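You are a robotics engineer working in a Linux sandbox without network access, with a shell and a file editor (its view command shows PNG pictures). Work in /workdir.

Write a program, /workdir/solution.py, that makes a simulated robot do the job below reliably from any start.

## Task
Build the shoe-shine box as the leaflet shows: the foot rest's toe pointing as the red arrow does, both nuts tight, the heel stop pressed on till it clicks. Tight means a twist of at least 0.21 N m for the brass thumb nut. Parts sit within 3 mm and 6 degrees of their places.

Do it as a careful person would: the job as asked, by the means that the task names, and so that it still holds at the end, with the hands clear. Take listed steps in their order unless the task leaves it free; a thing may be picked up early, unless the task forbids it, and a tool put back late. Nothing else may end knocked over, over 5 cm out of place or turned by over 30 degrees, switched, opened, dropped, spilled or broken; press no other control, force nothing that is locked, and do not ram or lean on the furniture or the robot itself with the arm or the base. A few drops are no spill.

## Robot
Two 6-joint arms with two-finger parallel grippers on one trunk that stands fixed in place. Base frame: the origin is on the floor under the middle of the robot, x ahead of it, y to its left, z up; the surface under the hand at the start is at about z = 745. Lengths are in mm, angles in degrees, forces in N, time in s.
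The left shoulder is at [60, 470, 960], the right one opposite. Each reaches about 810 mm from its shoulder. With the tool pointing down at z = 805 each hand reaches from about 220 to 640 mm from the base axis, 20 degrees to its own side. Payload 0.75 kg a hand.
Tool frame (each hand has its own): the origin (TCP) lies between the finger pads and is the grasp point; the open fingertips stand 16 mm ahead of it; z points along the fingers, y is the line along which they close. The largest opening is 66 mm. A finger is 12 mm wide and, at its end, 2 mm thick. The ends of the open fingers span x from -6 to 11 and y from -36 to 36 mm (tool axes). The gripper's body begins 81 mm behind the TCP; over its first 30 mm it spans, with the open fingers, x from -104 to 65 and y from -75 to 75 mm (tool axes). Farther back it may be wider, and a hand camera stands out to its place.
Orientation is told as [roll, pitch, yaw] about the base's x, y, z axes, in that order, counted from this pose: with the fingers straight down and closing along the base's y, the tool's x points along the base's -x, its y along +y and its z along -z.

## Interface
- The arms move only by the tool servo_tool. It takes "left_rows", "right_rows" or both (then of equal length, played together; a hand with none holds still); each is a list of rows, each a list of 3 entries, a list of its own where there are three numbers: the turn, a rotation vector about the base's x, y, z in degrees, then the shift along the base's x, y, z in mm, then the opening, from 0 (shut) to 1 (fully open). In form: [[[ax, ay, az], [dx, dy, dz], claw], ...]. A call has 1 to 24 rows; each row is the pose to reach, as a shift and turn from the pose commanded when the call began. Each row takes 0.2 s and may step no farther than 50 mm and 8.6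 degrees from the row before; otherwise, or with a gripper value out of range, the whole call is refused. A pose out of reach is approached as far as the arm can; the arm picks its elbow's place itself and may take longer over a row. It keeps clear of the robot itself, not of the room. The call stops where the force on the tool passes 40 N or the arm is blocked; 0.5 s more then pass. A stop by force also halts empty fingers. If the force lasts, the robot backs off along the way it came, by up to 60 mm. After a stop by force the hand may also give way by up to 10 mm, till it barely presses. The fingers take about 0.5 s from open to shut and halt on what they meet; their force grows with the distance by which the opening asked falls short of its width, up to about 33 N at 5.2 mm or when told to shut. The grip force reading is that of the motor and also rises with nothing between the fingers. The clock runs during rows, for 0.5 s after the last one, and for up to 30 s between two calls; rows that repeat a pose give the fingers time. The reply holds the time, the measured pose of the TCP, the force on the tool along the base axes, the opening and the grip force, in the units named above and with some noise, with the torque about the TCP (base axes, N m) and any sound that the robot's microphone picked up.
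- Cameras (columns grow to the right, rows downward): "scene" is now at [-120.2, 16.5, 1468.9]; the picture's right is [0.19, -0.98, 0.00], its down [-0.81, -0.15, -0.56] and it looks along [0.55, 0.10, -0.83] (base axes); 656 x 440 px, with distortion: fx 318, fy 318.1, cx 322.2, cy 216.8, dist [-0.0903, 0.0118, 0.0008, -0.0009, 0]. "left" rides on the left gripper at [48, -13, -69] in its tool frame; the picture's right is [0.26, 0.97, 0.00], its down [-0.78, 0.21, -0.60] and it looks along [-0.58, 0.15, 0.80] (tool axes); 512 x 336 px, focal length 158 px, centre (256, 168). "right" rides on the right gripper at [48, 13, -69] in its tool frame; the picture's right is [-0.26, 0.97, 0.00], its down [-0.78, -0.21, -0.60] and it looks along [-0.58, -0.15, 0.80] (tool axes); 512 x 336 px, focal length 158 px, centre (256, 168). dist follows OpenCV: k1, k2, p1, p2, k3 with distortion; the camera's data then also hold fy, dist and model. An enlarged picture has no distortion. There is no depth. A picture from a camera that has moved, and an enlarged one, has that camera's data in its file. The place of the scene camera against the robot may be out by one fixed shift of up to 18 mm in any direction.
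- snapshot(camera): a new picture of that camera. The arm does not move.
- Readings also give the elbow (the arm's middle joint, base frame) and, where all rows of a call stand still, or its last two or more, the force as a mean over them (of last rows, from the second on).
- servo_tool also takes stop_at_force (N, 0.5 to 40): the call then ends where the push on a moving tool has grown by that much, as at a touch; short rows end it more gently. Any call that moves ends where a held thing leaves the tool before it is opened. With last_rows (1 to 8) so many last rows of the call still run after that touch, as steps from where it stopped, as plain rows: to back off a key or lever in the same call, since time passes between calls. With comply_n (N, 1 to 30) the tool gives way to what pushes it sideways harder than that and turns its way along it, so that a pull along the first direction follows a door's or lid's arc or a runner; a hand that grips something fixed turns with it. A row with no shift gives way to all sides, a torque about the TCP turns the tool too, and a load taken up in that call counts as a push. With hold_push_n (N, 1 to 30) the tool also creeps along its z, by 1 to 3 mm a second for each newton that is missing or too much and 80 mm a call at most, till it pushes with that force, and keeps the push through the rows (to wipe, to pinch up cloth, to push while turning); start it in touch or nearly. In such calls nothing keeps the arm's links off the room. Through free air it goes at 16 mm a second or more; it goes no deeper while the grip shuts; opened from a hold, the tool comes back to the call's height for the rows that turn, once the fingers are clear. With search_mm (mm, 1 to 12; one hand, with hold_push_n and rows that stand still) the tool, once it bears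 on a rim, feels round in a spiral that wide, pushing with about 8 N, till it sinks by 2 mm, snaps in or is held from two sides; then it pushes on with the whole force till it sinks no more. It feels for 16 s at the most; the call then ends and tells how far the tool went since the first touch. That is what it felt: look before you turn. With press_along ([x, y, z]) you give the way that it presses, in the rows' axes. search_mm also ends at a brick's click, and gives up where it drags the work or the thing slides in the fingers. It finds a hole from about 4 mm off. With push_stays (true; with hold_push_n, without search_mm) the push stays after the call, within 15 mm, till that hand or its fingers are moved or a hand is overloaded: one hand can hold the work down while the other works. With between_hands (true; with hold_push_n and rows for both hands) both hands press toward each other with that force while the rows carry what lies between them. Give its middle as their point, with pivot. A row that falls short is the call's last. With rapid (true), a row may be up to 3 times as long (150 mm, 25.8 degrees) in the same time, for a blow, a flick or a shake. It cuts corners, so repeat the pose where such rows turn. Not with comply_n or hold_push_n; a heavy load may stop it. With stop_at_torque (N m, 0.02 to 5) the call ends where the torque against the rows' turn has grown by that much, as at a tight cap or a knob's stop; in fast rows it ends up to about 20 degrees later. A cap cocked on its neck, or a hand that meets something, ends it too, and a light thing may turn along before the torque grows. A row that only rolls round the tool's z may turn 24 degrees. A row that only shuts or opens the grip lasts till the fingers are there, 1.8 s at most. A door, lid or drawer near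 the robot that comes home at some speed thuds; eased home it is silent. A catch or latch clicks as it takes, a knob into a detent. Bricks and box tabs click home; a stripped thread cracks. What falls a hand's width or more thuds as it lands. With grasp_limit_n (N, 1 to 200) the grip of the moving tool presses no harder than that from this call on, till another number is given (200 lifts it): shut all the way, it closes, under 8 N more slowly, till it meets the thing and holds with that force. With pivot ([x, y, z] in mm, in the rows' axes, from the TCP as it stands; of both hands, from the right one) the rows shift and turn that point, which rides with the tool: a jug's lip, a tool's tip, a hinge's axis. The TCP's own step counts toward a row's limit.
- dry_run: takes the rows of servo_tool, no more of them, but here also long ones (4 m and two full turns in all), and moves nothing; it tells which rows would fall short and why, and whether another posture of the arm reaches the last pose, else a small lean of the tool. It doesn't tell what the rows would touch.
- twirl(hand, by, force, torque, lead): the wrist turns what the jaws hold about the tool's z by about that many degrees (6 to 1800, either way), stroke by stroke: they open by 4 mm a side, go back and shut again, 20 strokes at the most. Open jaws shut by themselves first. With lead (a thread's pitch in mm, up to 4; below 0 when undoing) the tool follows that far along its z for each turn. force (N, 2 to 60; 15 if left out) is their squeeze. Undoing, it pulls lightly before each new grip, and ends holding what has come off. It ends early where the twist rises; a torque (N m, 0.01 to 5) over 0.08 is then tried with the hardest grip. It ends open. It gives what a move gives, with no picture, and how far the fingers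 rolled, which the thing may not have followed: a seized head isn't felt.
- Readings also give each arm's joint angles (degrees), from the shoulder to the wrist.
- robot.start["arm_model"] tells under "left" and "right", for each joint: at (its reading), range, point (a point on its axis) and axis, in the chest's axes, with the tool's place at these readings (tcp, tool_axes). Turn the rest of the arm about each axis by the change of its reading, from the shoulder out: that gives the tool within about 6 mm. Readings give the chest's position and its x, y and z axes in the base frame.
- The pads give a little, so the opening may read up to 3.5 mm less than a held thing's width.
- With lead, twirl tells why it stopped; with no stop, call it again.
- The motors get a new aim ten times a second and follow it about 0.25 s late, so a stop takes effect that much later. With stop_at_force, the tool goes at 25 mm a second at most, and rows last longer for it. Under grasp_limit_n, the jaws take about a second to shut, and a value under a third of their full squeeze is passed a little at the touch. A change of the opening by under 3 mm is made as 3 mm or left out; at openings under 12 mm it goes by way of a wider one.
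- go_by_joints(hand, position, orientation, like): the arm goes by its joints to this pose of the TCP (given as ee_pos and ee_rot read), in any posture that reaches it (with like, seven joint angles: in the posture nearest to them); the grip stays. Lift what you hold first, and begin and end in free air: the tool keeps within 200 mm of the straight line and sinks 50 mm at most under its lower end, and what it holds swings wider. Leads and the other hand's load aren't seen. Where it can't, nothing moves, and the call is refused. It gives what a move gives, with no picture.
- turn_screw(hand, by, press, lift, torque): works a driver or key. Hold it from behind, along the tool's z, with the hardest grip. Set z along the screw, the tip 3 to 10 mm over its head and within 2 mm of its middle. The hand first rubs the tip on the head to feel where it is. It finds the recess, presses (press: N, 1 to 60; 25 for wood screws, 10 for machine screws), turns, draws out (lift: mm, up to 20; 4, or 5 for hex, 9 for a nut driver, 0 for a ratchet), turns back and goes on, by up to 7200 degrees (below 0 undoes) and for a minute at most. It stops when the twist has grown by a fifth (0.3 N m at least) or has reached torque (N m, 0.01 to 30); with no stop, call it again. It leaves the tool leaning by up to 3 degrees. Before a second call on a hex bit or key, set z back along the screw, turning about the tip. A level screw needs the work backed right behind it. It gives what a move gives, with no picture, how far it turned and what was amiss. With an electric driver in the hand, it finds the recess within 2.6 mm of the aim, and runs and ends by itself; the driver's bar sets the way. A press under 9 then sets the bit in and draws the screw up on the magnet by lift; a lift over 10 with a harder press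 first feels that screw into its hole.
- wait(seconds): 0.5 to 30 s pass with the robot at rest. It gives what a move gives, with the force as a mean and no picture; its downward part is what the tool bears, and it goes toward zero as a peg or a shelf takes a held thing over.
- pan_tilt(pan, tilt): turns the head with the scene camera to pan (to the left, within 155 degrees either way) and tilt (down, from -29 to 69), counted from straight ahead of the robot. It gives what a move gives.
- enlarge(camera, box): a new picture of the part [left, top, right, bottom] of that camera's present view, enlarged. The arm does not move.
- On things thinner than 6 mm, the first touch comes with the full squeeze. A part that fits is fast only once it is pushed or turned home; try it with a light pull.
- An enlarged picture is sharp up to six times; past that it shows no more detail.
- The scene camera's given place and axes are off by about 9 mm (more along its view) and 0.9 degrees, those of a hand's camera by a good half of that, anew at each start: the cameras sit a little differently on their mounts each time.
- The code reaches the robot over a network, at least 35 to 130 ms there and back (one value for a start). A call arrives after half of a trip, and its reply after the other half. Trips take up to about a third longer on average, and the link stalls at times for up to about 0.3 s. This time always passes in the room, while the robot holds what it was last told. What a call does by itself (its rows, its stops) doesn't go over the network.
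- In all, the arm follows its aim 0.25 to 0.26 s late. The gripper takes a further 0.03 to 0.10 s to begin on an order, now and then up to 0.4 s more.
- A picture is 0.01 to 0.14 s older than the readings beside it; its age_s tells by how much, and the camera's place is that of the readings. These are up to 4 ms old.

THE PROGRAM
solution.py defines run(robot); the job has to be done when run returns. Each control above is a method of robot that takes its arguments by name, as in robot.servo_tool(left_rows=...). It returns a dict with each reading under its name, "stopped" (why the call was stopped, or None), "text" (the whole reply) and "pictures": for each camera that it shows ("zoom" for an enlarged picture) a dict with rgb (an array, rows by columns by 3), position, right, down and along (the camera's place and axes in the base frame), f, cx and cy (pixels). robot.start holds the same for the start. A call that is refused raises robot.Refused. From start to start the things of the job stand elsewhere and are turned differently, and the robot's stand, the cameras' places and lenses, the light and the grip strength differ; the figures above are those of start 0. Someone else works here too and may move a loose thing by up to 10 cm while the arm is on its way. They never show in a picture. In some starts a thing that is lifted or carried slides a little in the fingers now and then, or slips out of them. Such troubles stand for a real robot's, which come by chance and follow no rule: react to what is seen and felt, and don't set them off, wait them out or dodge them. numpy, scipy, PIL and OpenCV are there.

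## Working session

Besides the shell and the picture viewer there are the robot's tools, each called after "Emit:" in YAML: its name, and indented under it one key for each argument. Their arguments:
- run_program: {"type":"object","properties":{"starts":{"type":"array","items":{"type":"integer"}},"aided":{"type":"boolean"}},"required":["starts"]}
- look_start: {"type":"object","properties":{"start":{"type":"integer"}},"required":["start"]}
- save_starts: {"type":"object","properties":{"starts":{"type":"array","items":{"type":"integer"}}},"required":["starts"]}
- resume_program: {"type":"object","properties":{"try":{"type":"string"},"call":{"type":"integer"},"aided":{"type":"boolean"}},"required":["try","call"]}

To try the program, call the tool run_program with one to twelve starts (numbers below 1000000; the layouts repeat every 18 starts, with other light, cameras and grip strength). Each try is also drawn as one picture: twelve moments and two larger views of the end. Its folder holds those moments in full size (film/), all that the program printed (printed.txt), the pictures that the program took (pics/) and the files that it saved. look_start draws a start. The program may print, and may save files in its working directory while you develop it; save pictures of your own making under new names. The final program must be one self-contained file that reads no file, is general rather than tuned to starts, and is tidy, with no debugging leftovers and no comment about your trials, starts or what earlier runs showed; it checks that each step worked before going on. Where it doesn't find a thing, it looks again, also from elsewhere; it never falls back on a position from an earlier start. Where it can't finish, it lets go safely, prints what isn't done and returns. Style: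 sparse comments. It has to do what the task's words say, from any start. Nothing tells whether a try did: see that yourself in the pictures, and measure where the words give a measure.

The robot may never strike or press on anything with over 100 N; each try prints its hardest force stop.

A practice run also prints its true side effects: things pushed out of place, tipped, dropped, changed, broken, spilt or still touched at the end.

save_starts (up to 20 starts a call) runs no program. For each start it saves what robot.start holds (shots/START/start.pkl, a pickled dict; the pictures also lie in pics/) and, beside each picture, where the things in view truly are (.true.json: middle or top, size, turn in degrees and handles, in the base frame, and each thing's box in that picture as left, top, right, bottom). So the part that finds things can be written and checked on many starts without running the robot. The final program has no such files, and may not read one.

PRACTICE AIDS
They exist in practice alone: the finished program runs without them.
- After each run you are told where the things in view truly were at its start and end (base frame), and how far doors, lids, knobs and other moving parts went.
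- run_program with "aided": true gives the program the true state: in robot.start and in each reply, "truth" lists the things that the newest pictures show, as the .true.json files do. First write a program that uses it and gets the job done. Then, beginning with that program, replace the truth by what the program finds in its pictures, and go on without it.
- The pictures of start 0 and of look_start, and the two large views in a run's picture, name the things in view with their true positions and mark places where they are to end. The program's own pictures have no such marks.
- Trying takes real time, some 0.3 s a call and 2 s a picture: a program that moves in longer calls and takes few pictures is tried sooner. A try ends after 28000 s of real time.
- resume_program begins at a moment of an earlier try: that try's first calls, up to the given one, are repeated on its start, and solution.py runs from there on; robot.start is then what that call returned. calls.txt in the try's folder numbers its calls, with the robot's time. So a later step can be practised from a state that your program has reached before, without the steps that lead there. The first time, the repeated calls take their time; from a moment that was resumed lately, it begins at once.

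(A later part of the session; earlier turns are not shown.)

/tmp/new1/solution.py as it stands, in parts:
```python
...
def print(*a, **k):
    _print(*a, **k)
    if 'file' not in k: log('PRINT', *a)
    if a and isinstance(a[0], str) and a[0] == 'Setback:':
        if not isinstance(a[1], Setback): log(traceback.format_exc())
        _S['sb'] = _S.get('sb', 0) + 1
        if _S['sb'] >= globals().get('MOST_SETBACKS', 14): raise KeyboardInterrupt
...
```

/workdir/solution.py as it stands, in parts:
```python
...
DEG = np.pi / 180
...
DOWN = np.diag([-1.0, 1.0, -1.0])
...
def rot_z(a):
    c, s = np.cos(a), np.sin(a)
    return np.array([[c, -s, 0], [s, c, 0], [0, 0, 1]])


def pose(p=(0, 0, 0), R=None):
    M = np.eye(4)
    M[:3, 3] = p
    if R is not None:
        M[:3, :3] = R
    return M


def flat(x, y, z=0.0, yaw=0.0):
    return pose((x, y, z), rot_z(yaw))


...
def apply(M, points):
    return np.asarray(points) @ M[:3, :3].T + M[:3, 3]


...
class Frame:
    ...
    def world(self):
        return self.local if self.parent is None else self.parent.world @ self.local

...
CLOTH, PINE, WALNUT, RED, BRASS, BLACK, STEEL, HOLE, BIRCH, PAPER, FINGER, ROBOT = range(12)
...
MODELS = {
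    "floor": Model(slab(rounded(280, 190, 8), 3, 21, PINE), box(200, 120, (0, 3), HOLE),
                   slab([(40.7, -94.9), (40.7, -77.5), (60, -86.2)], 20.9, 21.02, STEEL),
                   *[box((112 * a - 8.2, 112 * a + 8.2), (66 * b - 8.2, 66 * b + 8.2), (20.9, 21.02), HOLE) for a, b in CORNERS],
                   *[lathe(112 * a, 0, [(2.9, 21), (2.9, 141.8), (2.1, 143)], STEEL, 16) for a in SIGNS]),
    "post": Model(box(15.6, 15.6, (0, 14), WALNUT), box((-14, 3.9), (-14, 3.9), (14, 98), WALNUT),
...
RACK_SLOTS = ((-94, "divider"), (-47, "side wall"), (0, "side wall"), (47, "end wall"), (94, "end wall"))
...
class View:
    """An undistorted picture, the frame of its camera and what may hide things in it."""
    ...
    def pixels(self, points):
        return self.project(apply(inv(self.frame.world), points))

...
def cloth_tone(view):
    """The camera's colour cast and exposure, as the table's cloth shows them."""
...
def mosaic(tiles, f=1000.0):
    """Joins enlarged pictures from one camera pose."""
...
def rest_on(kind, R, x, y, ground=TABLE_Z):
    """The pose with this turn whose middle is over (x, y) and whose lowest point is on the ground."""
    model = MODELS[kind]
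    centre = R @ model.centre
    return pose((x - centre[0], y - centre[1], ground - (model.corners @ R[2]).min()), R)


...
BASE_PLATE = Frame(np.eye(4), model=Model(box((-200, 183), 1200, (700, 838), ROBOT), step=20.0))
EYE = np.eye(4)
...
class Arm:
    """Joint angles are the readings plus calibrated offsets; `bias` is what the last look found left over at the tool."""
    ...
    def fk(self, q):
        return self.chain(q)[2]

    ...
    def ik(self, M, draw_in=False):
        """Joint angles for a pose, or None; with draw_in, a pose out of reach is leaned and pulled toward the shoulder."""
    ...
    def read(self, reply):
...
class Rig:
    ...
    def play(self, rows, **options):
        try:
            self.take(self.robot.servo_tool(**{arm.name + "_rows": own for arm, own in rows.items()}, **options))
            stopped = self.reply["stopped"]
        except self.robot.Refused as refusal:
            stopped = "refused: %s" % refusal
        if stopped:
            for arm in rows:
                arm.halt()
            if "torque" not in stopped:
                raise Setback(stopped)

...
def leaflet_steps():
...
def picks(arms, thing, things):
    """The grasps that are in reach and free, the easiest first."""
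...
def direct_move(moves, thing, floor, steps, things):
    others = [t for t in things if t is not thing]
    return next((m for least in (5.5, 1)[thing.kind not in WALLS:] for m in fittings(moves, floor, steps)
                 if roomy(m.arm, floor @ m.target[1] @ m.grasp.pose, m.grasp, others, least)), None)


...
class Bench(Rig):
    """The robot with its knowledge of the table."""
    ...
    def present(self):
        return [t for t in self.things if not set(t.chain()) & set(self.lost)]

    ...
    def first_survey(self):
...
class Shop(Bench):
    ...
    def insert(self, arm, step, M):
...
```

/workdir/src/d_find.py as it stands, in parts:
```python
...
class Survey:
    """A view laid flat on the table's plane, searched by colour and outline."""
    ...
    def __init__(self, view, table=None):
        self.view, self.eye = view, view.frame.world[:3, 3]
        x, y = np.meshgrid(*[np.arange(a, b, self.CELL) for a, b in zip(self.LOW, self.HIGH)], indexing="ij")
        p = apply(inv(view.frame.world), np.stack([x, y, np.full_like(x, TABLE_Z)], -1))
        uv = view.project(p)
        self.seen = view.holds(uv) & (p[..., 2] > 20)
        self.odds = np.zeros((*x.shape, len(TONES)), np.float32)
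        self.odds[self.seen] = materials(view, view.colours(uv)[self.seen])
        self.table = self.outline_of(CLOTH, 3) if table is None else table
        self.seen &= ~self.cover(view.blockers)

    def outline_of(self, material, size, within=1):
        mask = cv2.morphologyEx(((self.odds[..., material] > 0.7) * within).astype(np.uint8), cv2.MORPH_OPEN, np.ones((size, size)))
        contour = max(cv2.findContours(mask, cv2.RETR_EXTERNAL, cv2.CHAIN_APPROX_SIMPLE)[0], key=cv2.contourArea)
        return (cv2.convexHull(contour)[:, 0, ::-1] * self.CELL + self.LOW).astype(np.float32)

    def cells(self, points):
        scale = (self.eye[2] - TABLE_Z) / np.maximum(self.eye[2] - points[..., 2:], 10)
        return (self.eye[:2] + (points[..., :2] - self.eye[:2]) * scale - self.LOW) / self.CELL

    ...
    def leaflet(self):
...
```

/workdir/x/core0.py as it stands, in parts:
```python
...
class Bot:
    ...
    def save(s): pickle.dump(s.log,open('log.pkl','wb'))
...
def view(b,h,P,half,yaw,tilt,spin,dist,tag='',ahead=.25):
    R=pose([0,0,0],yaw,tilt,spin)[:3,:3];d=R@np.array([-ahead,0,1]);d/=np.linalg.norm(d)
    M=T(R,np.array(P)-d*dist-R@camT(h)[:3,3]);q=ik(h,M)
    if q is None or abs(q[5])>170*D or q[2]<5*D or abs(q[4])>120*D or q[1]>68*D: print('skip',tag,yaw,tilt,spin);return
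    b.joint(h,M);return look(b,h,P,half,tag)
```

```bash
cd /workdir; cat > /tmp/p7.py <<'E'
import sys,time;sys.path.insert(0,'/workdir')
from solution import *
arms=[Arm('left'),Arm('right')]
floor=Frame(flat(297,109,745,-np.pi/2),kind='floor')
rack=Frame(flat(539,400,745,0),kind='rack')
T=[floor,rack]+[Frame(flat(x,0,6,np.pi/2),rack,kind=k) for x,k in RACK_SLOTS]
print([ (t.kind,t.world[:3,3].round()) for t in T], MODELS['rack'].low,MODELS['rack'].high,MODELS['post'].low,MODELS['post'].high)
steps=leaflet_steps()[0]
for x,y,yaw in [(699,567,2+90*k) for k in range(4)]+[(705,567,2),(693,567,2)]:
    post=Frame(rest_on('post',rot_z(yaw*DEG),x,y),kind='post')
    t0=time.time();P=picks(arms,post,T+[post]);print(x,y,yaw,len(P),[(round(m.cost,1),m.grasp.fine,m.grasp.width) for m in P[:5]],time.time()-t0)
    print('  direct',[bool(direct_move(P,post,floor.world,[s],T+[post])) for s in steps])
E
cd /tmp; export OMP_NUM_THREADS=1 OPENBLAS_NUM_THREADS=1; python3 p7.py; cd /workdir; awk '{print $1,$2,$4}' runs/040_start3007/calls.txt | sed -n '330,546p' | tr '\n' ';' | sed 's/servo_tool/S/g; s/enlarge/E/g'
```

```text
[('floor', array([297., 109., 745.])), ('rack', array([539., 400., 745.])), ('divider', array([445., 400., 751.])), ('side wall', array([492., 400., 751.])), ('side wall', array([539., 400., 751.])), ('end wall', array([586., 400., 751.])), ('end wall', array([633., 400., 751.]))] [-115. -112.    0.] [178. 112.  21.] [-14. -14.   0.] [ 14.  14. 110.]
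699 567 2 93 [(np.float64(0.1), True, 28), (np.float64(0.3), True, 28), (np.float64(0.4), True, 28), (np.float64(0.6), True, 28), (np.float64(0.6), True, 28)] 0.8292794227600098
  direct [True, True, True, True]
699 567 92 92 [(np.float64(0.1), True, 28), (np.float64(0.3), True, 28), (np.float64(0.4), True, 28), (np.float64(0.6), True, 28), (np.float64(0.6), True, 28)] 0.42461252212524414
  direct [True, True, True, True]
699 567 182 92 [(np.float64(0.1), True, 28), (np.float64(0.3), True, 28), (np.float64(0.4), True, 28), (np.float64(0.6), True, 28), (np.float64(0.6), True, 28)] 0.37594008445739746
  direct [True, True, True, True]
699 567 272 93 [(np.float64(0.1), True, 28), (np.float64(0.3), True, 28), (np.float64(0.4), True, 28), (np.float64(0.6), True, 28), (np.float64(0.6), True, 28)] 0.42628026008605957
  direct [True, True, True, True]
705 567 2 88 [(np.float64(0.1), True, 28), (np.float64(0.3), True, 28), (np.float64(0.4), True, 28), (np.float64(0.5), True, 28), (np.float64(0.6), True, 28)] 0.4212069511413574
  direct [True, False, True, False]
693 567 2 94 [(np.float64(0.1), True, 28), (np.float64(0.3), True, 28), (np.float64(0.4), True, 28), (np.float64(0.6), True, 28), (np.float64(0.6), True, 28)] 0.41177964210510254
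  direct [True, True, True, True]
330 716.0 E;331 716.0 E;332 716.1 E;333 718.2 S;334 718.3 E;335 718.4 E;336 718.4 E;337 719.9 S;338 721.1 S;339 722.7 S;340 722.7 E;341 722.8 E;342 722.8 E;343 731.3 S;344 734.1 S;345 739.5 S;346 741.3 S;347 741.4 E;348 741.4 E;349 741.5 E;350 741.5 E;351 741.6 E;352 741.6 E;353 744.1 E;354 744.2 E;355 744.2 E;356 744.3 E;357 744.4 E;358 744.5 E;359 745.7 E;360 751.2 S;361 751.9 S;362 752.0 E;363 757.4 S;364 758.2 S;365 763.7 S;366 766.8 S;367 766.9 E;368 772.4 S;369 775.6 S;370 794.6 S;371 795.3 S;372 795.4 E;373 800.1 S;374 800.2 E;375 809.3 S;376 809.4 E;377 809.5 E;378 809.5 E;379 809.6 E;380 809.6 E;381 809.7 E;382 812.4 E;383 812.5 E;384 812.5 E;385 812.6 E;386 812.7 E;387 812.8 E;388 814.0 E;389 819.5 S;390 820.2 S;391 820.2 E;392 825.7 S;393 826.5 S;394 832.0 S;395 835.1 S;396 835.1 E;397 840.6 S;398 844.0 S;399 863.4 S;400 864.1 S;401 864.2 E;402 876.4 S;403 876.4 E;404 877.1 E;405 885.8 S;406 885.9 E;407 886.0 E;408 886.0 E;409 886.1 E;410 886.1 E;411 886.2 E;412 894.8 S;413 894.8 E;414 899.6 S;415 899.7 E;416 905.2 S;417 905.2 E;418 909.7 S;419 909.8 E;420 916.7 S;421 916.7 E;422 924.0 S;423 924.0 E;424 928.4 S;425 928.4 E;426 933.2 S;427 933.3 E;428 938.9 S;429 940.5 S;430 940.5 E;431 944.0 S;432 944.1 E;433 950.3 S;434 950.4 E;435 955.7 S;436 955.7 E;437 958.7 S;438 958.8 E;439 961.1 S;440 961.1 E;441 965.8 S;442 965.9 E;443 968.9 S;444 969.0 E;445 971.1 S;446 971.1 E;447 976.1 S;448 976.1 E;449 978.1 S;450 981.3 S;451 981.3 E;452 981.4 E;453 981.5 E;454 981.7 E;455 981.8 E;456 981.8 E;457 989.6 S;458 989.7 E;459 995.5 S;460 995.5 E;461 1001.5 S;462 1001.5 E;463 1005.6 S;464 1005.6 E;465 1012.4 S;466 1012.4 E;467 1020.4 S;468 1020.5 E;469 1024.3 S;470 1024.3 E;471 1029.1 S;472 1029.2 E;473 1035.6 S;474 1037.2 S;475 1037.2 E;476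 1040.5 S;477 1040.6 E;478 1046.8 S;479 1046.8 E;480 1052.0 S;481 1052.1 E;482 1055.1 S;483 1055.1 E;484 1057.8 S;485 1057.8 E;486 1062.8 S;487 1062.9 E;488 1065.8 S;489 1065.9 E;490 1068.9 S;491 1069.0 E;492 1073.8 S;493 1073.8 E;494 1075.8 S;495 1079.0 S;496 1079.0 E;497 1079.1 E;498 1079.2 E;499 1079.2 E;500 1079.3 E;501 1079.4 E;502 1087.8 S;503 1087.9 E;504 1093.8 S;505 1093.9 E;506 1099.5 S;507 1099.7 E;508 1105.7 S;509 1105.8 E;510 1112.0 S;511 1112.1 E;512 1119.4 S;513 1119.5 E;514 1123.8 S;515 1123.9 E;516 1128.7 S;517 1128.7 E;518 1135.4 S;519 1137.0 S;520 1137.0 E;521 1140.7 S;522 1140.8 E;523 1147.1 S;524 1147.1 E;525 1152.8 S;526 1152.8 E;527 1155.8 S;528 1155.9 E;529 1158.4 S;530 1158.4 E;531 1163.0 S;532 1163.0 E;533 1166.0 S;534 1166.1 E;535 1169.0 S;536 1169.0 E;537 1174.1 S;538 1174.1 E;539 1176.1 S;540 1179.3 S;541 1179.4 E;542 1179.4 E;543 1179.5 E;544 1179.5 E;545 1179.6 E;546 1179.7 E;
```

```bash
cd /workdir; cat > /tmp/sheet.py <<'E'
import sys,glob
from PIL import Image,ImageDraw
d=sys.argv[1];ns=[int(a) for a in sys.argv[2:]]
W,H=400,270
out=Image.new('RGB',(W*5,H*((len(ns)+4)//5)))
for k,n in enumerate(ns):
    im=Image.open('%s/pics/%03d_zoom.png'%(d,n)).convert('RGB');im.thumbnail((W,H));ImageDraw.Draw(im).text((4,4),str(n),fill='yellow');out.paste(im,(k%5*W,k//5*H))
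out.save('/workdir/v/sheet.png')
E
python3 /tmp/sheet.py runs/040_start3007 394 400 403 408 414 416 418 424 433 438 444 446 447 455 457 459 461 463 465 467 469 472 504 506 508
```

```text
(no output)
```

View /workdir/v/sheet.png

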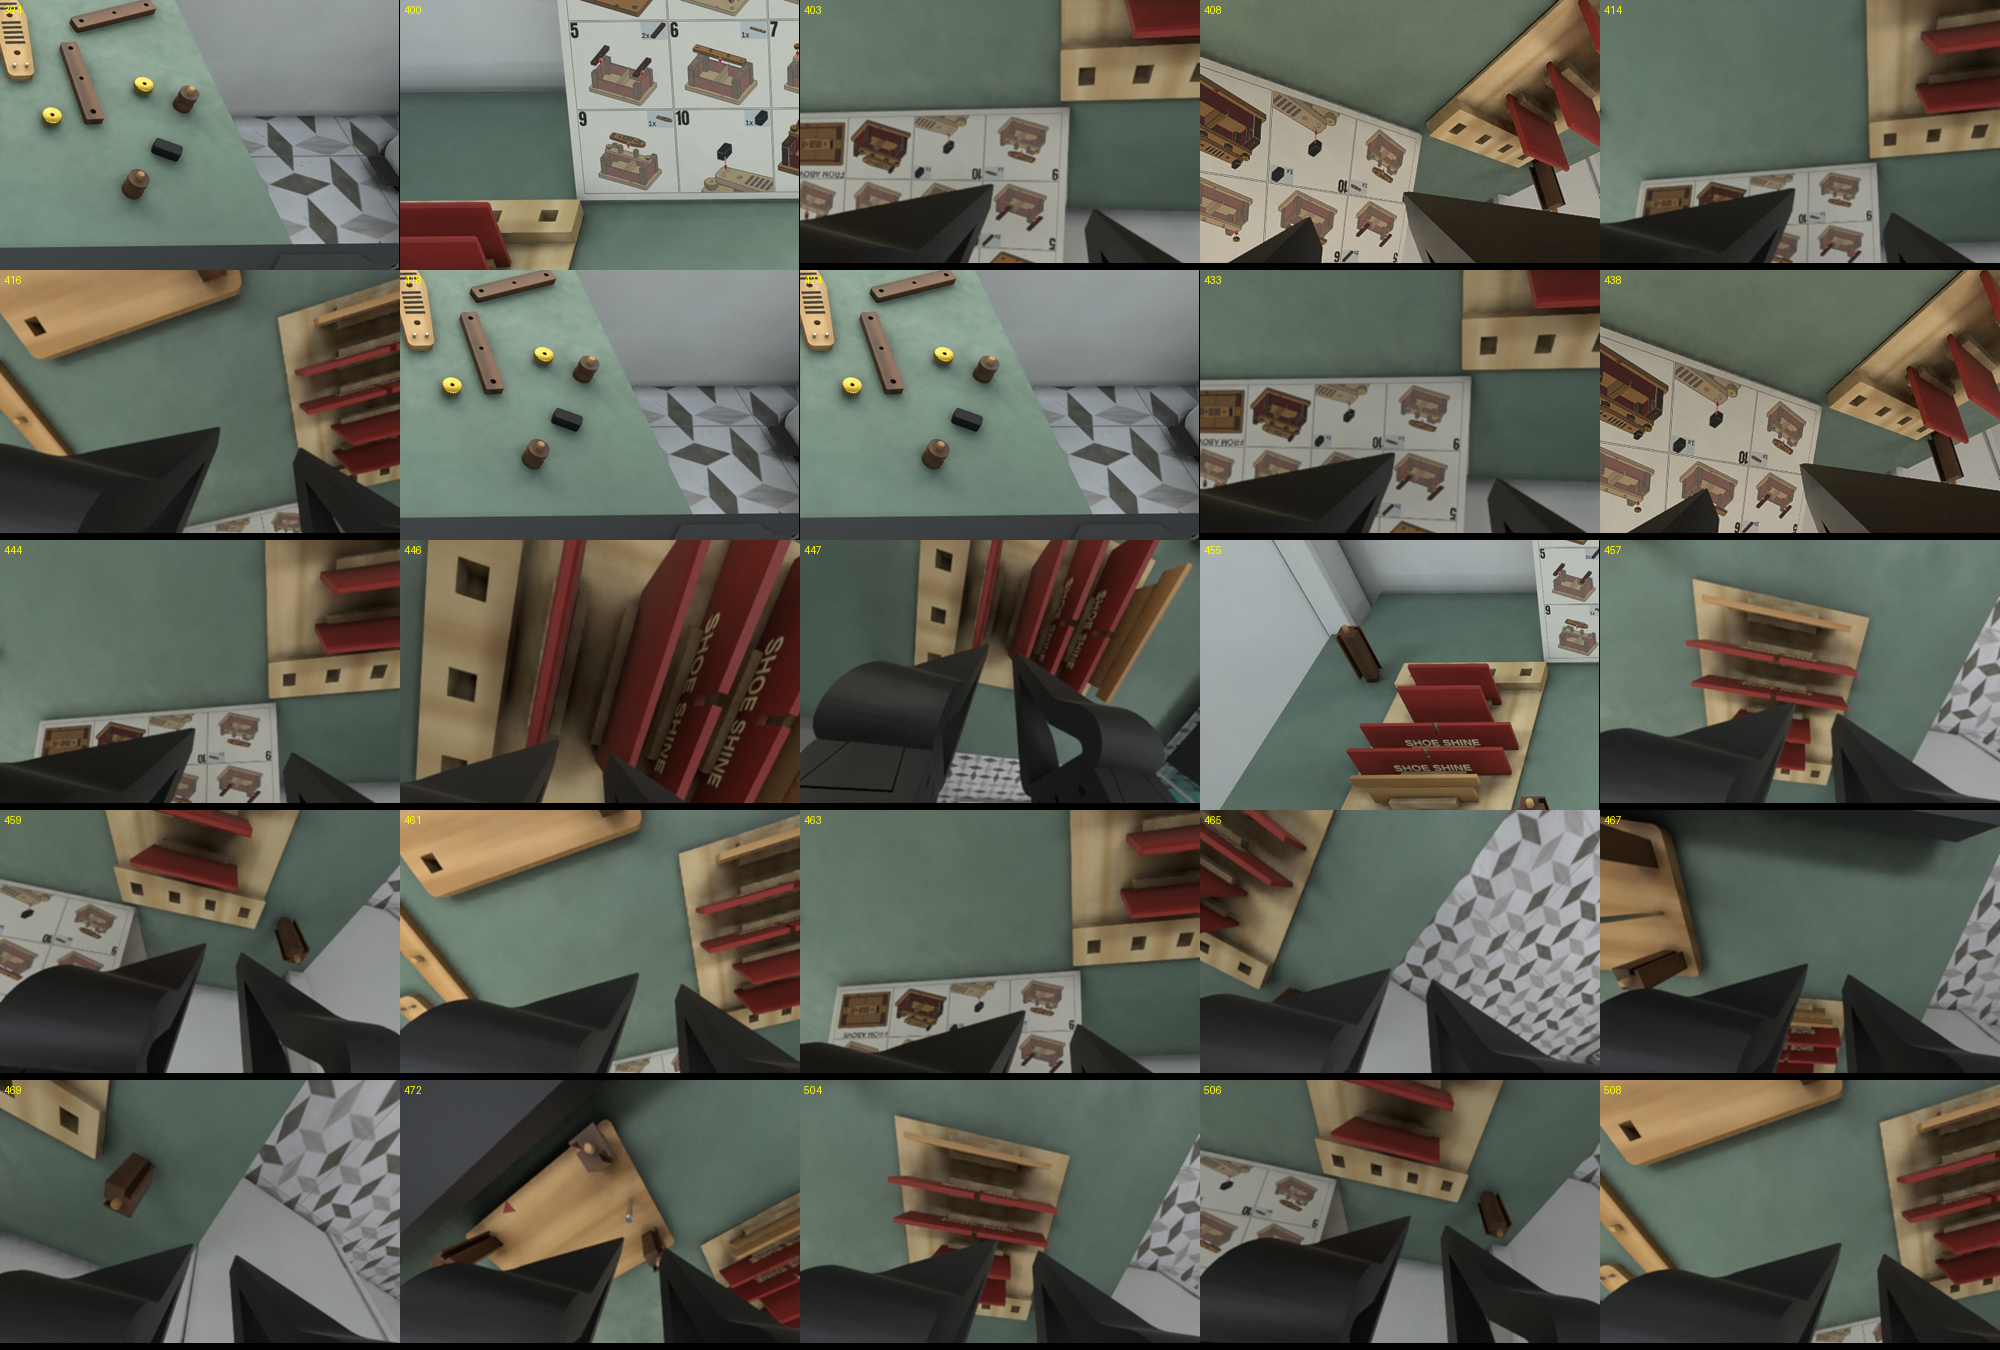

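```bash
cd /workdir; ls runs/040_start3007/pics | sort -n | head -60 | tr '\n' ' '; cat runs/040_start3007/pics/469_zoom.json; echo; cat runs/040_start3007/pics/*_scene.json | head -40; sed -n 215,356p src/e_arm.py | grep -n -A14 -E "def (enlarge|scene_picture|scene_view|hand_view|still_view)"; grep -n -A22 -E "^def (mosaic|materials|cloth_tone)|^class View" src/c_vision.py
```

```text
000_left.json 000_left.png 000_right.json 000_right.png 000_scene.json 000_scene.png 006_zoom.json 006_zoom.png 007_zoom.json 007_zoom.png 009_zoom.json 009_zoom.png 010_zoom.json 010_zoom.png 012_zoom.json 012_zoom.png 013_zoom.json 013_zoom.png 017_scene.json 017_scene.png 018_zoom.json 018_zoom.png 019_zoom.json 019_zoom.png 020_zoom.json 020_zoom.png 021_zoom.json 021_zoom.png 022_zoom.json 022_zoom.png 023_zoom.json 023_zoom.png 026_zoom.json 026_zoom.png 028_zoom.json 028_zoom.png 031_zoom.json 031_zoom.png 034_zoom.json 034_zoom.png 036_zoom.json 036_zoom.png 039_zoom.json 039_zoom.png 044_zoom.json 044_zoom.png 047_zoom.json 047_zoom.png 049_zoom.json 049_zoom.png 052_zoom.json 052_zoom.png 054_zoom.json 054_zoom.png 057_zoom.json 057_zoom.png 061_zoom.json 061_zoom.png 063_zoom.json 063_zoom.png {"position": [571.8, 614.4, 1028.4], "right": [-0.5341, 0.8338, -0.1399], "down": [0.5239, 0.4564, 0.7192], "along": [0.6635, 0.3108, -0.6805], "f": 247.8, "cx": 269.3, "cy": 263.8, "age_s": 0.032}
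{"position": [-104.3, 15.7, 1488.4], "right": [0.1518, -0.9884, 0.0], "down": [-0.6909, -0.1061, -0.7151], "along": [0.7068, 0.1085, -0.699], "f": 350.5, "cx": 322.2, "cy": 216.8, "fy": 350.5, "dist": [-0.0903, 0.0118, 0.0008, -0.0009, 0], "model": "radial", "age_s": 0.027}{"position": [-107.7, -0.1, 1481.8], "right": [-0.0003, -1.0, 0.0], "down": [-0.7442, 0.0002, -0.668], "along": [0.668, -0.0002, -0.7442], "f": 350.5, "cx": 322.2, "cy": 216.8, "fy": 350.5, "dist": [-0.0903, 0.0118, 0.0008, -0.0009, 0], "model": "radial", "age_s": 0.031}112:    def enlarge(self, camera, uv, size, zoom=6):
113-        low, high = uv.min(0), uv.max(0)
114-        half = size / 2 * np.clip(((high - low) / size).max(), 1 / zoom, 1)
115-        centre = np.clip((low + high) / 2, half, size - half)
116-        reply = self.robot.enlarge(camera=camera, box=[int(round(v)) for v in np.r_[centre - half, centre + half]])
117-        return reply["pictures"]["zoom"]
118-
119:    def scene_picture(self, points):
120-        lens = self.lens
121-        p = apply(inv(self.head.world), points)
122-        xy = p[:, :2] / p[:, 2:]
123-        r2 = (xy * xy).sum(1, keepdims=True)
124-        uv = lens["f"] * xy * (1 + lens["dist"][0] * r2 + lens["dist"][1] * r2 * r2) + [lens["cx"], lens["cy"]]
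125-        return self.enlarge("scene", uv, np.array(lens["rgb"].shape[1::-1]))
126-
127:    def scene_view(self, picture, frame=None):
128-        return View(picture, frame or self.head, self.cloth, self.arms[0].solids() + self.arms[1].solids() + [BASE_PLATE])
129-
130:    def hand_view(self, arm, points):
131-        """An enlarged picture that holds the points; it is valid until the arm moves."""
132-        camera = Frame(arm.mount, arm.tool)
133-        p = apply(inv(camera.world), points)
134-        uv = np.clip(HAND_SIZE / 2 + HAND_FOCUS * p[:, :2] / np.maximum(p[:, 2:], 10), 0, HAND_SIZE)
135-        blockers = [Frame(EYE, arm.tool, blind_fingers(round(arm.width))), BASE_PLATE] + self.other(arm).solids()
136-        return View(self.enlarge(arm.name, uv, HAND_SIZE), camera, arm.cloth, blockers)
137-
138:    def still_view(self, arm, points):
139-        """A hand view that stays valid when the arm moves on."""
140-        view = self.hand_view(arm, points)
141-        view.frame.parent = view.blockers[0].parent = Frame(arm.tool.world)
142-        return view
5:class View:
6-    """An undistorted picture, the frame of its camera and what may hide things in it."""
7-
8-    def __init__(self, picture, frame, cloth=None, blockers=()):
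9-        self.frame, self.cloth, self.blockers = frame, cloth, list(blockers)
10-        self.f, self.centre = picture["f"], np.array([picture["cx"], picture["cy"]]) - 0.5
11-        self.rgb = cv2.GaussianBlur(picture["rgb"].astype(np.float32), (0, 0), 0.8)
12-        self.size = np.array(self.rgb.shape[1::-1])
13-
14-    def project(self, p):
15-        return self.centre + self.f * p[..., :2] / np.maximum(p[..., 2:], 1.0)
16-
17-    def pixels(self, points):
18-        return self.project(apply(inv(self.frame.world), points))
19-
20-    def holds(self, uv, margin=0):
21-        return ((uv >= margin) & (uv <= self.size - 1 - margin)).all(-1)
22-
23-    def rays(self, uv):
24-        return unit(np.c_[(uv - self.centre) / self.f, np.ones(len(uv))]) @ self.frame.world[:3, :3].T
25-
26-    def colours(self, uv, image=None):
27-        uv = uv.astype(np.float32)
--
56:def cloth_tone(view):
57-    """The camera's colour cast and exposure, as the table's cloth shows them."""
58-    x, y = np.meshgrid(np.arange(240, 700, 8), np.arange(-440, 560, 8))
59-    uv = view.pixels(np.c_[x.ravel(), y.ravel(), np.full(x.size, TABLE_Z)])
60-    t = tone(view.colours(uv[view.holds(uv, 3)][None]))[0]
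61-    t = t[t[:, 2] > np.median(t[:, 2]) - 0.6]
62-    return np.median(t[t[:, 0] < np.percentile(t[:, 0], 10) + 0.08], axis=0) - [0, 0, 4.78]
63-
64-
65-def mismatch(view, rgb, material):
66-    """Squared distance of colours from the materials' tones; red or green at full scale may be brighter than it shows."""
67-    d = tone(rgb) - view.cloth - TONE_MEAN[material]
68-    d = np.einsum("...ij,...j->...i", TONE_ROOT[material], d)
69-    d[..., :2] *= 1 - np.clip((rgb[..., :2] - 238) / 14, 0, 0.9) * (d[..., :2] * [-1, 1] > 0)
70-    return (d * d).sum(-1)
71-
72-
73-def likeness(view, rgb, material):
74-    """From 0 to 1: how well the colours suit the materials."""
75-    return np.ones(rgb.shape[:-1]) if view.cloth is None else 1 / (1 + (mismatch(view, rgb, material) / 16) ** 2)
76-
77-
78:def materials(view, rgb):
79-    """The probability of each material, along a new last axis."""
80-    odds = np.full(rgb.shape[:-1] + (len(TONES),), 1e-9, np.float32)
81-    for m in (CLOTH, PINE, WALNUT, RED, BRASS, BLACK, BIRCH, PAPER):
82-        odds[..., m] = np.linalg.det(TONE_ROOT[m]) ** 0.7 / (1 + mismatch(view, rgb, m) / 6) ** 4
83-    odds[..., PAPER] *= np.clip((252 - rgb[..., 0]) / 10, 0.1, 1)
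84-    return odds / odds.sum(-1, keepdims=True)
85-
86-
87-class Edges:
88-    """Points on a thing's visible edges and how much each place along their normals looks like that edge."""
89-
90-    def __init__(self, view, thing, things, reach, most=350):
91-        self.view, self.thing, self.reach, self.count = view, thing, reach, 0
92-        model, M = thing.model, inv(view.frame.world) @ thing.world
93-        to_eye = inv(M)[:3, 3] - model.points
94-        front_a, front_b = (to_eye * model.side_a).sum(1) > 0, (to_eye * model.side_b).sum(1) > 0
95-        i = np.nonzero(np.where(model.smooth, front_a != front_b, front_a | front_b))[0]
96-        p = apply(M, model.points[i])
97-        uv = view.project(p)
98-        step = view.project(p + model.steps[i] @ M[:3, :3].T) - uv
99-        length = norm(step, axis=1) * (view.holds(uv, 5) & (p[:, 2] > 20))
100-        keep = np.diff(np.cumsum(length) // max(3.0, length.sum() / (3 * most)), prepend=0) > 0
--
207:def mosaic(tiles, f=1000.0):
208-    """Joins enlarged pictures from one camera pose."""
209-    ends = [(np.array([[0, 0], t["rgb"].shape[1::-1]]) - [t["cx"], t["cy"]]) * f / t["f"] for t in tiles]
210-    low, high = np.floor(np.min(ends, (0, 1))), np.max(ends, (0, 1))
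211-    rgb = np.zeros((*(high - low).astype(int)[::-1], 3), np.uint8)
212-    for tile, (corner, _) in sorted(zip(tiles, ends), key=lambda pair: pair[0]["f"]):
213-        k = f / tile["f"]
214-        cv2.warpAffine(tile["rgb"], np.c_[k * np.eye(2), corner - low + (k - 1) / 2], rgb.shape[1::-1], rgb,
215-                       cv2.INTER_LINEAR, cv2.BORDER_TRANSPARENT)
216-    return dict(tiles[0], rgb=rgb, f=f, cx=-low[0], cy=-low[1])
```

```bash
cat > /tmp/r7.py <<'E'
import sys,time,json,pickle;sys.path.insert(0,'/workdir')
import solution as S
from solution import *
from PIL import Image
def load(d,n,kind='zoom'):
    p=json.load(open('%s/pics/%03d_%s.json'%(d,n,kind)));p['rgb']=np.array(Image.open('%s/pics/%03d_%s.png'%(d,n,kind)).convert('RGB'));return p
class Fake:
    def __init__(s,d,n): s.d,s.n=d,n
    def pan_tilt(s,**k): pass
    def snapshot(s,camera): s.n+=1;return dict(pictures=dict(scene=load(s.d,s.n-1,'scene')))
    def enlarge(s,camera,box): s.n+=1;return dict(pictures=dict(zoom=load(s.d,s.n-1)))
def survey(d):
    import glob
    n=int(sorted(glob.glob(d+'/pics/*_scene.png'))[1].split('/')[-1][:3])
    b=Bench.__new__(Bench);b.robot=Fake(d,n);b.arms=[Arm('left'),Arm('right')];b.head=Frame(EYE)
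    for a in b.arms: a.reading=a.ik(pose((200,700*a.side,1060),rot_z(59*DEG*a.side)@DOWN));a.width=66;a.tool.local=a.fk(a.reading)
    b.floor,b.leaflet,b.rack=(Frame(EYE,kind=k) for k in("floor","leaflet","rack"));b.things,b.lost,b.shunned,b.table,b.looks=[],[],[],None,Counter()
    b.sweep_both=lambda *a:None
    tv=b.table_view
    def keep(): b.view=tv();return b.view
    b.table_view=keep
    b.first_survey()
    return b
if __name__=='__main__':
    d='/workdir/runs/040_start3007'
    b=survey(d)
    for t in b.things: print(t.kind,apply(t.world,t.model.centre).round(),round(t.world[2,2],2),t in b.lost)
    print(b.table.round().tolist())
    im=b.view.rgb.astype('u1').copy()
    uv=b.view.pixels(np.c_[b.table,np.full(len(b.table),745)]).round().astype('i4');cv2.polylines(im,[uv],True,(255,255,0),2)
    for t in b.present():
        cv2.polylines(im,[cv2.convexHull(b.view.pixels(apply(t.world,t.model.body)).round().astype('i4'))],True,(0,255,255),1)
    Image.fromarray(im).save('/workdir/v/r7.png')
E
cd /tmp; export OMP_NUM_THREADS=1 OPENBLAS_NUM_THREADS=1; time python3 r7.py
```

```text
Traceback (most recent call last):
  File "/tmp/r7.py", line 26, in <module>
    b=survey(d)
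  File "/tmp/r7.py", line 22, in survey
    b.first_survey()
    ~~~~~~~~~~~~~~^^
  File "/workdir/solution.py", line 1616, in first_survey
    view, floor, leaflet, rack = self.table_view(), self.floor, self.leaflet, self.rack
                                 ~~~~~~~~~~~~~~~^^
  File "/tmp/r7.py", line 20, in keep
    def keep(): b.view=tv();return b.view
                       ~~^^
  File "/workdir/solution.py", line 1607, in table_view
    return self.scene_view(mosaic([self.scene_picture(b) for b in boxes]))
           ~~~~~~~~~~~~~~~^^^^^^^^^^^^^^^^^^^^^^^^^^^^^^^^^^^^^^^^^^^^^^^^
  File "/workdir/solution.py", line 1167, in scene_view
    return View(picture, frame or self.head, self.cloth, self.arms[0].solids() + self.arms[1].solids() + [BASE_PLATE])
                                             ^^^^^^^^^^
AttributeError: 'Bench' object has no attribute 'cloth'

real	0m1.731s
user	0m1.367s
sys	0m0.139s
```

View /workdir/v/r7.png

```text
The path /workdir/v/r7.png does not exist. Please provide a valid path.
```

```bash
cd /tmp; sed -i 's/b.head=Frame(EYE)$/b.head=Frame(EYE);b.cloth=None/' r7.py; export OMP_NUM_THREADS=1 OPENBLAS_NUM_THREADS=1; time python3 r7.py
```

```text
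floor [528. 106. 816.] 1.0 False
leaflet [919. 145. 871.] 1.0 False
rack [565. 416. 756.] 1.0 False
divider [439. 415. 779.] 1.0 False
side wall [486. 415. 779.] 1.0 False
side wall [533. 416. 779.] 1.0 False
end wall [580. 417. 793.] 1.0 False
end wall [627. 417. 793.] 1.0 False
bridge [497. -99. 757.] 1.0 False
foot rest [ 596. -181.  756.] 1.0 False
rail [ 644. -368.  752.] 1.0 False
rail [ 492. -278.  752.] 1.0 False
post [317. 396. 800.] 1.0 False
post [532. 583. 800.] 1.0 False
post [ 0.  0. 55.] 1.0 True
post [ 0.  0. 55.] 1.0 True
pillar [ 447. -430.  767.] 1.0 False
pillar [327. -23. 767.] 1.0 False
nut [ 479. -375.  753.] 1.0 False
nut [ 418. -219.  753.] 1.0 False
heel stop [ 361. -377.  753.] 1.0 False
[[208.0, 695.0], [282.0, 698.0], [482.0, 700.0], [638.0, 700.0], [935.0, -128.0], [938.0, -195.0], [940.0, -265.0], [940.0, -482.0], [938.0, -492.0], [892.0, -495.0], [455.0, -500.0], [222.0, -500.0], [220.0, -435.0], [212.0, 160.0], [208.0, 622.0]]
real	0m25.432s
user	0m25.054s
sys	0m0.240s
```

View /workdir/v/r7.png

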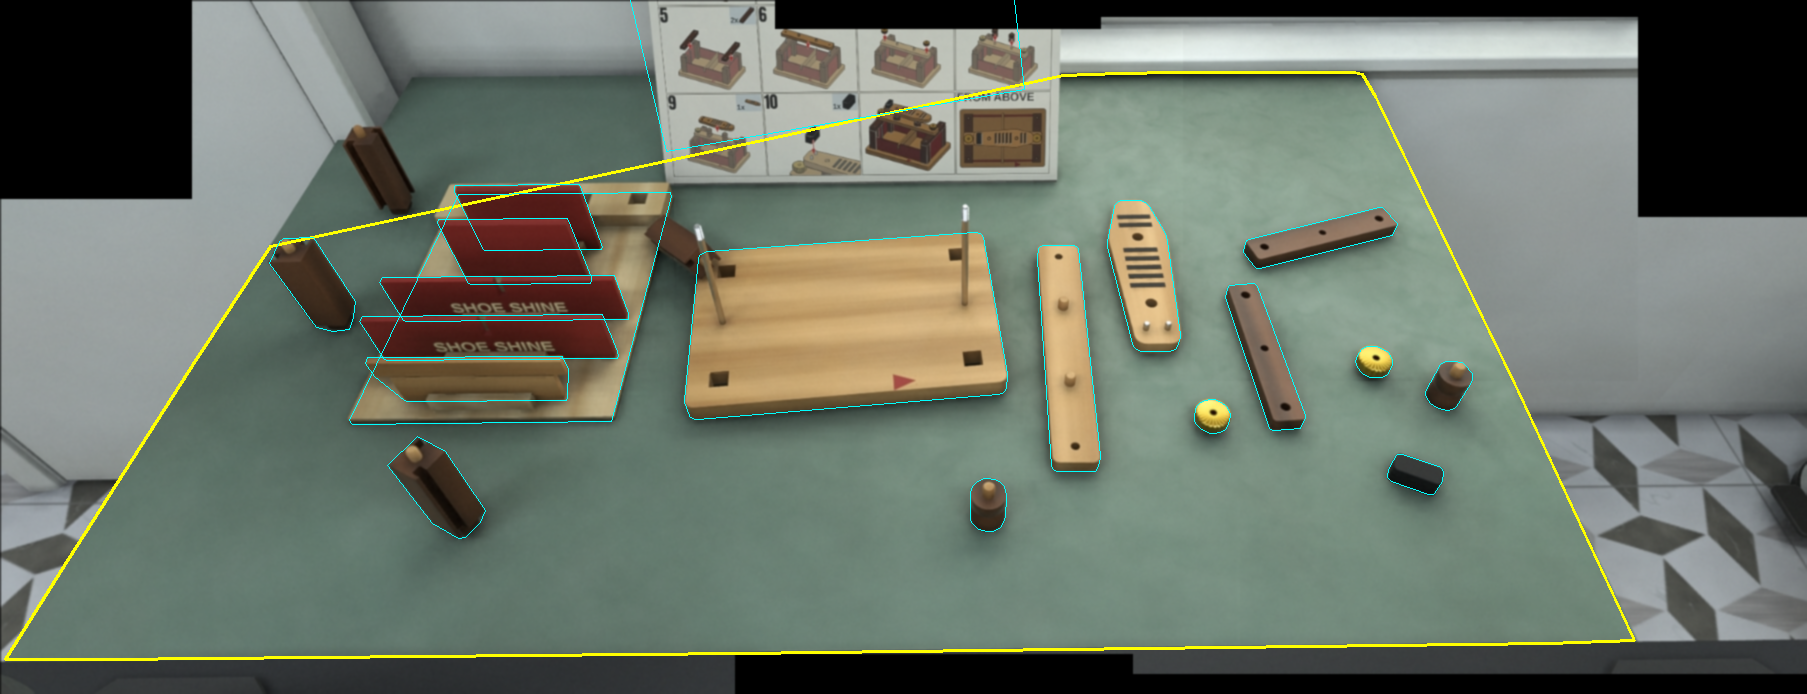

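```bash
cd /workdir; python3 - <<'E'
p='src/d_find.py';s=open(p).read()
old=s[s.index("    def outline_of(self"):s.index("    def cells(self")]
new='''    def outline_of(self, material, size, within=1, share=1):
        """The hull of a material's patches that have at least this share of the largest one's area."""
        mask = cv2.morphologyEx(((self.odds[..., material] > 0.7) * within).astype(np.uint8), cv2.MORPH_OPEN, np.ones((size, size)))
        patches = cv2.findContours(mask, cv2.RETR_EXTERNAL, cv2.CHAIN_APPROX_SIMPLE)[0]
        least = share * max(map(cv2.contourArea, patches))
        hull = cv2.convexHull(np.vstack([p for p in patches if cv2.contourArea(p) >= least]))
        return (hull[:, 0, ::-1] * self.CELL + self.LOW).astype(np.float32)

'''
s=s.replace(old,new).replace("self.outline_of(CLOTH, 3) if","self.outline_of(CLOTH, 3, share=0.03) if")
open(p,'w').write(s)
E
cat src/*.py > solution.py
cat > /tmp/t7.py <<'E'
import sys,glob;sys.path.insert(0,'/tmp')
from r7 import *
ds=[d for d in sorted(glob.glob('/workdir/runs/0[2-4]*')) if len(glob.glob(d+'/pics/*_scene.png'))>1][::-1][int(sys.argv[1])::2]
t0=time.time()
for d in ds:
    if time.time()-t0>70: break
    try:
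        n=int(sorted(glob.glob(d+'/pics/*_scene.png'))[1].split('/')[-1][:3]);L=load(d,n,'scene')
        head=Frame(pose(L['position'],Rotation.from_matrix(np.c_[L['right'],L['down'],L['along']]).as_matrix()))
        v=View(mosaic([load(d,n+k) for k in range(1,7)]),head,None,[BASE_PLATE]);v.cloth=cloth_tone(v)
    except Exception as e: continue
    s=Survey(v);old=s.outline_of(CLOTH,3)
    mask=cv2.morphologyEx((s.odds[...,CLOTH]>0.7).astype('u1'),cv2.MORPH_OPEN,np.ones((3,3)))
    ps=sorted(cv2.findContours(mask,cv2.RETR_EXTERNAL,cv2.CHAIN_APPROX_SIMPLE)[0],key=cv2.contourArea)[::-1]
    print(d[-13:],'old %.3f new %.3f'%(cv2.contourArea(old)/1e6,cv2.contourArea(s.table)/1e6),s.table.min(0),s.table.max(0),s.leaflet()[:2,3].round(),[(round(cv2.contourArea(p)/cv2.contourArea(ps[0]),3),(p[:,0,::-1].mean(0)*2.5+s.LOW).round().astype(int).tolist()) for p in ps[1:3]],flush=True)
E
cd /tmp; export OMP_NUM_THREADS=1 OPENBLAS_NUM_THREADS=1; python3 t7.py 0 > a0.txt 2>&1 & python3 t7.py 1 > a1.txt 2>&1; wait; cat a0.txt a1.txt | sort
```

```text
/027_start109 old 0.866 new 0.866 [ 217.5 -532.5] [960.  682.5] [754.  74.] []
/027_start119 old 0.895 new 0.895 [ 225.  -607.5] [967.5 615. ] [765. -21.] []
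/027_start121 old 0.894 new 0.894 [ 197.5 -482.5] [957.5 735. ] [742.  69.] []
/027_start134 old 0.972 new 0.972 [ 210. -540.] [1025.   697.5] [804.  97.] [(0.002, [828, -150]), (0.0, [916, -217])]
030_start1009 old 0.838 new 0.838 [ 197.5 -522.5] [920. 670.] [722.  85.] []
030_start1010 old 0.946 new 0.946 [ 217.5 -590. ] [987.5 662.5] [777.  41.] [(0.017, [744, 4])]
030_start1019 old 0.832 new 0.832 [ 207.5 -625. ] [930.  562.5] [733. -43.] []
030_start1030 old 0.861 new 0.861 [ 222.5 -522.5] [945. 680.] [750.  85.] []
031_start1011 old 0.875 new 0.875 [ 212.5 -462.5] [945. 745.] [751. 149.] [(0.0, [838, -85])]
031_start1015 old 0.838 new 0.838 [ 202.5 -442.5] [925.  752.5] [730. 155.] []
031_start1023 old 0.900 new 0.900 [ 227.5 -575. ] [995. 640.] [772. 109.] [(0.001, [692, 622]), (0.0, [753, -18])]
031_start1038 old 0.936 new 0.936 [ 210.  -597.5] [995.  657.5] [775.  40.] []
032_start2016 old 0.901 new 0.901 [ 222.5 -575. ] [975.  647.5] [725.  47.] []
032_start2017 old 0.857 new 0.857 [ 200. -520.] [945.  682.5] [731.  92.] []
032_start2018 old 0.840 new 0.840 [ 202.5 -585. ] [912.5 612.5] [722.  19.] [(0.017, [682, -6]), (0.0, [809, -282])]
032_start2021 old 0.867 new 0.867 [ 222.5 -512.5] [947.5 697.5] [750.  92.] []
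033_start2022 old 0.913 new 0.913 [ 250. -640.] [997.5 592.5] [792. -19.] [(0.0, [890, -265])]
033_start2023 old 0.904 new 0.904 [ 205. -490.] [960.  732.5] [757. 131.] []
033_start2024 old 0.947 new 0.947 [ 195.  -512.5] [982.5 710. ] [777. 111.] []
033_start2025 old 0.900 new 0.900 [ 230.  -627.5] [970.  597.5] [765.   5.] []
036_start2026 old 0.865 new 0.865 [ 210. -570.] [957.5 637.5] [739. -91.] []
036_start2029 old 0.866 new 0.866 [ 225.  -477.5] [970.  737.5] [747.  62.] []
036_start2030 old 0.876 new 0.876 [ 212.5 -582.5] [942.5 637.5] [743. -36.] []
036_start2031 old 0.843 new 0.843 [ 225.  -532.5] [945.  657.5] [747. 133.] [(0.001, [687, 643]), (0.0, [733, 6])]
037_start2032 old 0.890 new 0.890 [ 207.5 -520. ] [955. 705.] [713. 189.] []
037_start2033 old 0.876 new 0.876 [ 217.5 -575. ] [950.  637.5] [742.  75.] []
037_start2042 old 0.949 new 0.949 [ 217.5 -507.5] [1007.5  717.5] [798. 114.] []
037_start2049 old 0.835 new 0.835 [ 212.5 -555. ] [925. 635.] [725.  42.] [(0.002, [670, 616]), (0.0, [716, -18])]
039_start3000 old 0.854 new 0.854 [ 215.  -557.5] [937.5 645. ] [744.  51.] []
039_start3001 old 0.851 new 0.851 [ 197.5 -470. ] [917.5 735. ] [713.  68.] []
039_start3002 old 0.902 new 0.902 [ 225.  -562.5] [985.  662.5] [768. -14.] []
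039_start3003 old 0.884 new 0.884 [ 217.5 -570. ] [967.5 645. ] [753.  39.] [(0.001, [698, 623]), (0.0, [743, -19])]
040_start3004 old 0.882 new 0.882 [ 230. -525.] [967.5 690. ] [729. 182.] []
040_start3005 old 0.949 new 0.949 [ 220.  -602.5] [985.  652.5] [766.  70.] []
040_start3006 old 0.958 new 0.958 [ 217.5 -605. ] [987.5 655. ] [733.  15.] []
040_start3007 old 0.913 new 0.913 [ 197.5 -517.5] [950.  722.5] [748. 109.] []
ns/020_start0 old 0.835 new 0.835 [ 212.5 -557.5] [935.  637.5] [702.  58.] []
ns/020_start4 old 0.850 new 0.850 [ 220. -515.] [947.5 680. ] [748.  88.] []
ns/020_start5 old 0.899 new 0.899 [ 222.5 -582.5] [967.5 655. ] [769.  44.] []
ns/020_start8 old 0.944 new 0.944 [ 212.5 -522.5] [1010.   697.5] [796.  90.] []
```

```bash
cat > /tmp/r8.py <<'E'
import sys;sys.path.insert(0,'/tmp')
from r7 import *
for r in sys.argv[1:]:
    b=survey('/workdir/runs/'+r)
    print(r,[t.kind for t in b.lost],[apply(t.world,t.model.centre).round().tolist() for t in b.present() if t.kind in('post','leaflet')])
    im=b.view.rgb.astype('u1').copy()
    uv=b.view.pixels(np.c_[b.table,np.full(len(b.table),745)]).round().astype('i4');cv2.polylines(im,[uv],True,(255,255,0),2)
    for t in b.present():
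        cv2.polylines(im,[cv2.convexHull(b.view.pixels(apply(t.world,t.model.body)).round().astype('i4'))],True,(0,255,255),2)
    Image.fromarray(im).resize((1000,400)).save('/tmp/o_%s.png'%r)
E
cd /tmp; export OMP_NUM_THREADS=1 OPENBLAS_NUM_THREADS=1; rm -f o_0*.png; python3 r8.py 040_start3007 036_start2026 039_start3002 & python3 r8.py 037_start2032 040_start3004 039_start3001; wait; python3 -c "
import glob
from PIL import Image
fs=sorted(glob.glob('/tmp/o_0*.png'));print(fs);o=Image.new('RGB',(2000,1200))
for k,f in enumerate(fs): o.paste(Image.open(f),(k%2*1000,k//2*400))
o.save('/workdir/v/r8.png')"
```

```text
040_start3007 ['post'] [[812.0, 106.0, 871.0], [318.0, 396.0, 800.0], [693.0, 586.0, 800.0], [533.0, 583.0, 800.0]]
036_start2026 [] [[813.0, -70.0, 871.0], [676.0, 174.0, 800.0], [746.0, 549.0, 800.0], [803.0, 244.0, 800.0], [643.0, 106.0, 800.0]]
039_start3002 [] [[831.0, -12.0, 871.0], [771.0, 322.0, 800.0], [799.0, 265.0, 800.0], [589.0, 481.0, 806.0], [494.0, 238.0, 770.0]]
037_start2032 [] [[782.0, 184.0, 871.0], [641.0, 202.0, 800.0], [725.0, 519.0, 800.0], [476.0, 363.0, 800.0], [572.0, 614.0, 759.0]]
040_start3004 [] [[796.0, 173.0, 871.0], [655.0, 190.0, 800.0], [738.0, 507.0, 800.0], [585.0, 602.0, 759.0], [492.0, 347.0, 800.0]]
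039_start3001 [] [[791.0, 67.0, 871.0], [581.0, 146.0, 800.0], [563.0, 586.0, 800.0], [465.0, 265.0, 806.0], [490.0, 457.0, 806.0]]
['/tmp/o_036_start2026.png', '/tmp/o_037_start2032.png', '/tmp/o_039_start3001.png', '/tmp/o_039_start3002.png', '/tmp/o_040_start3004.png', '/tmp/o_040_start3007.png']
```

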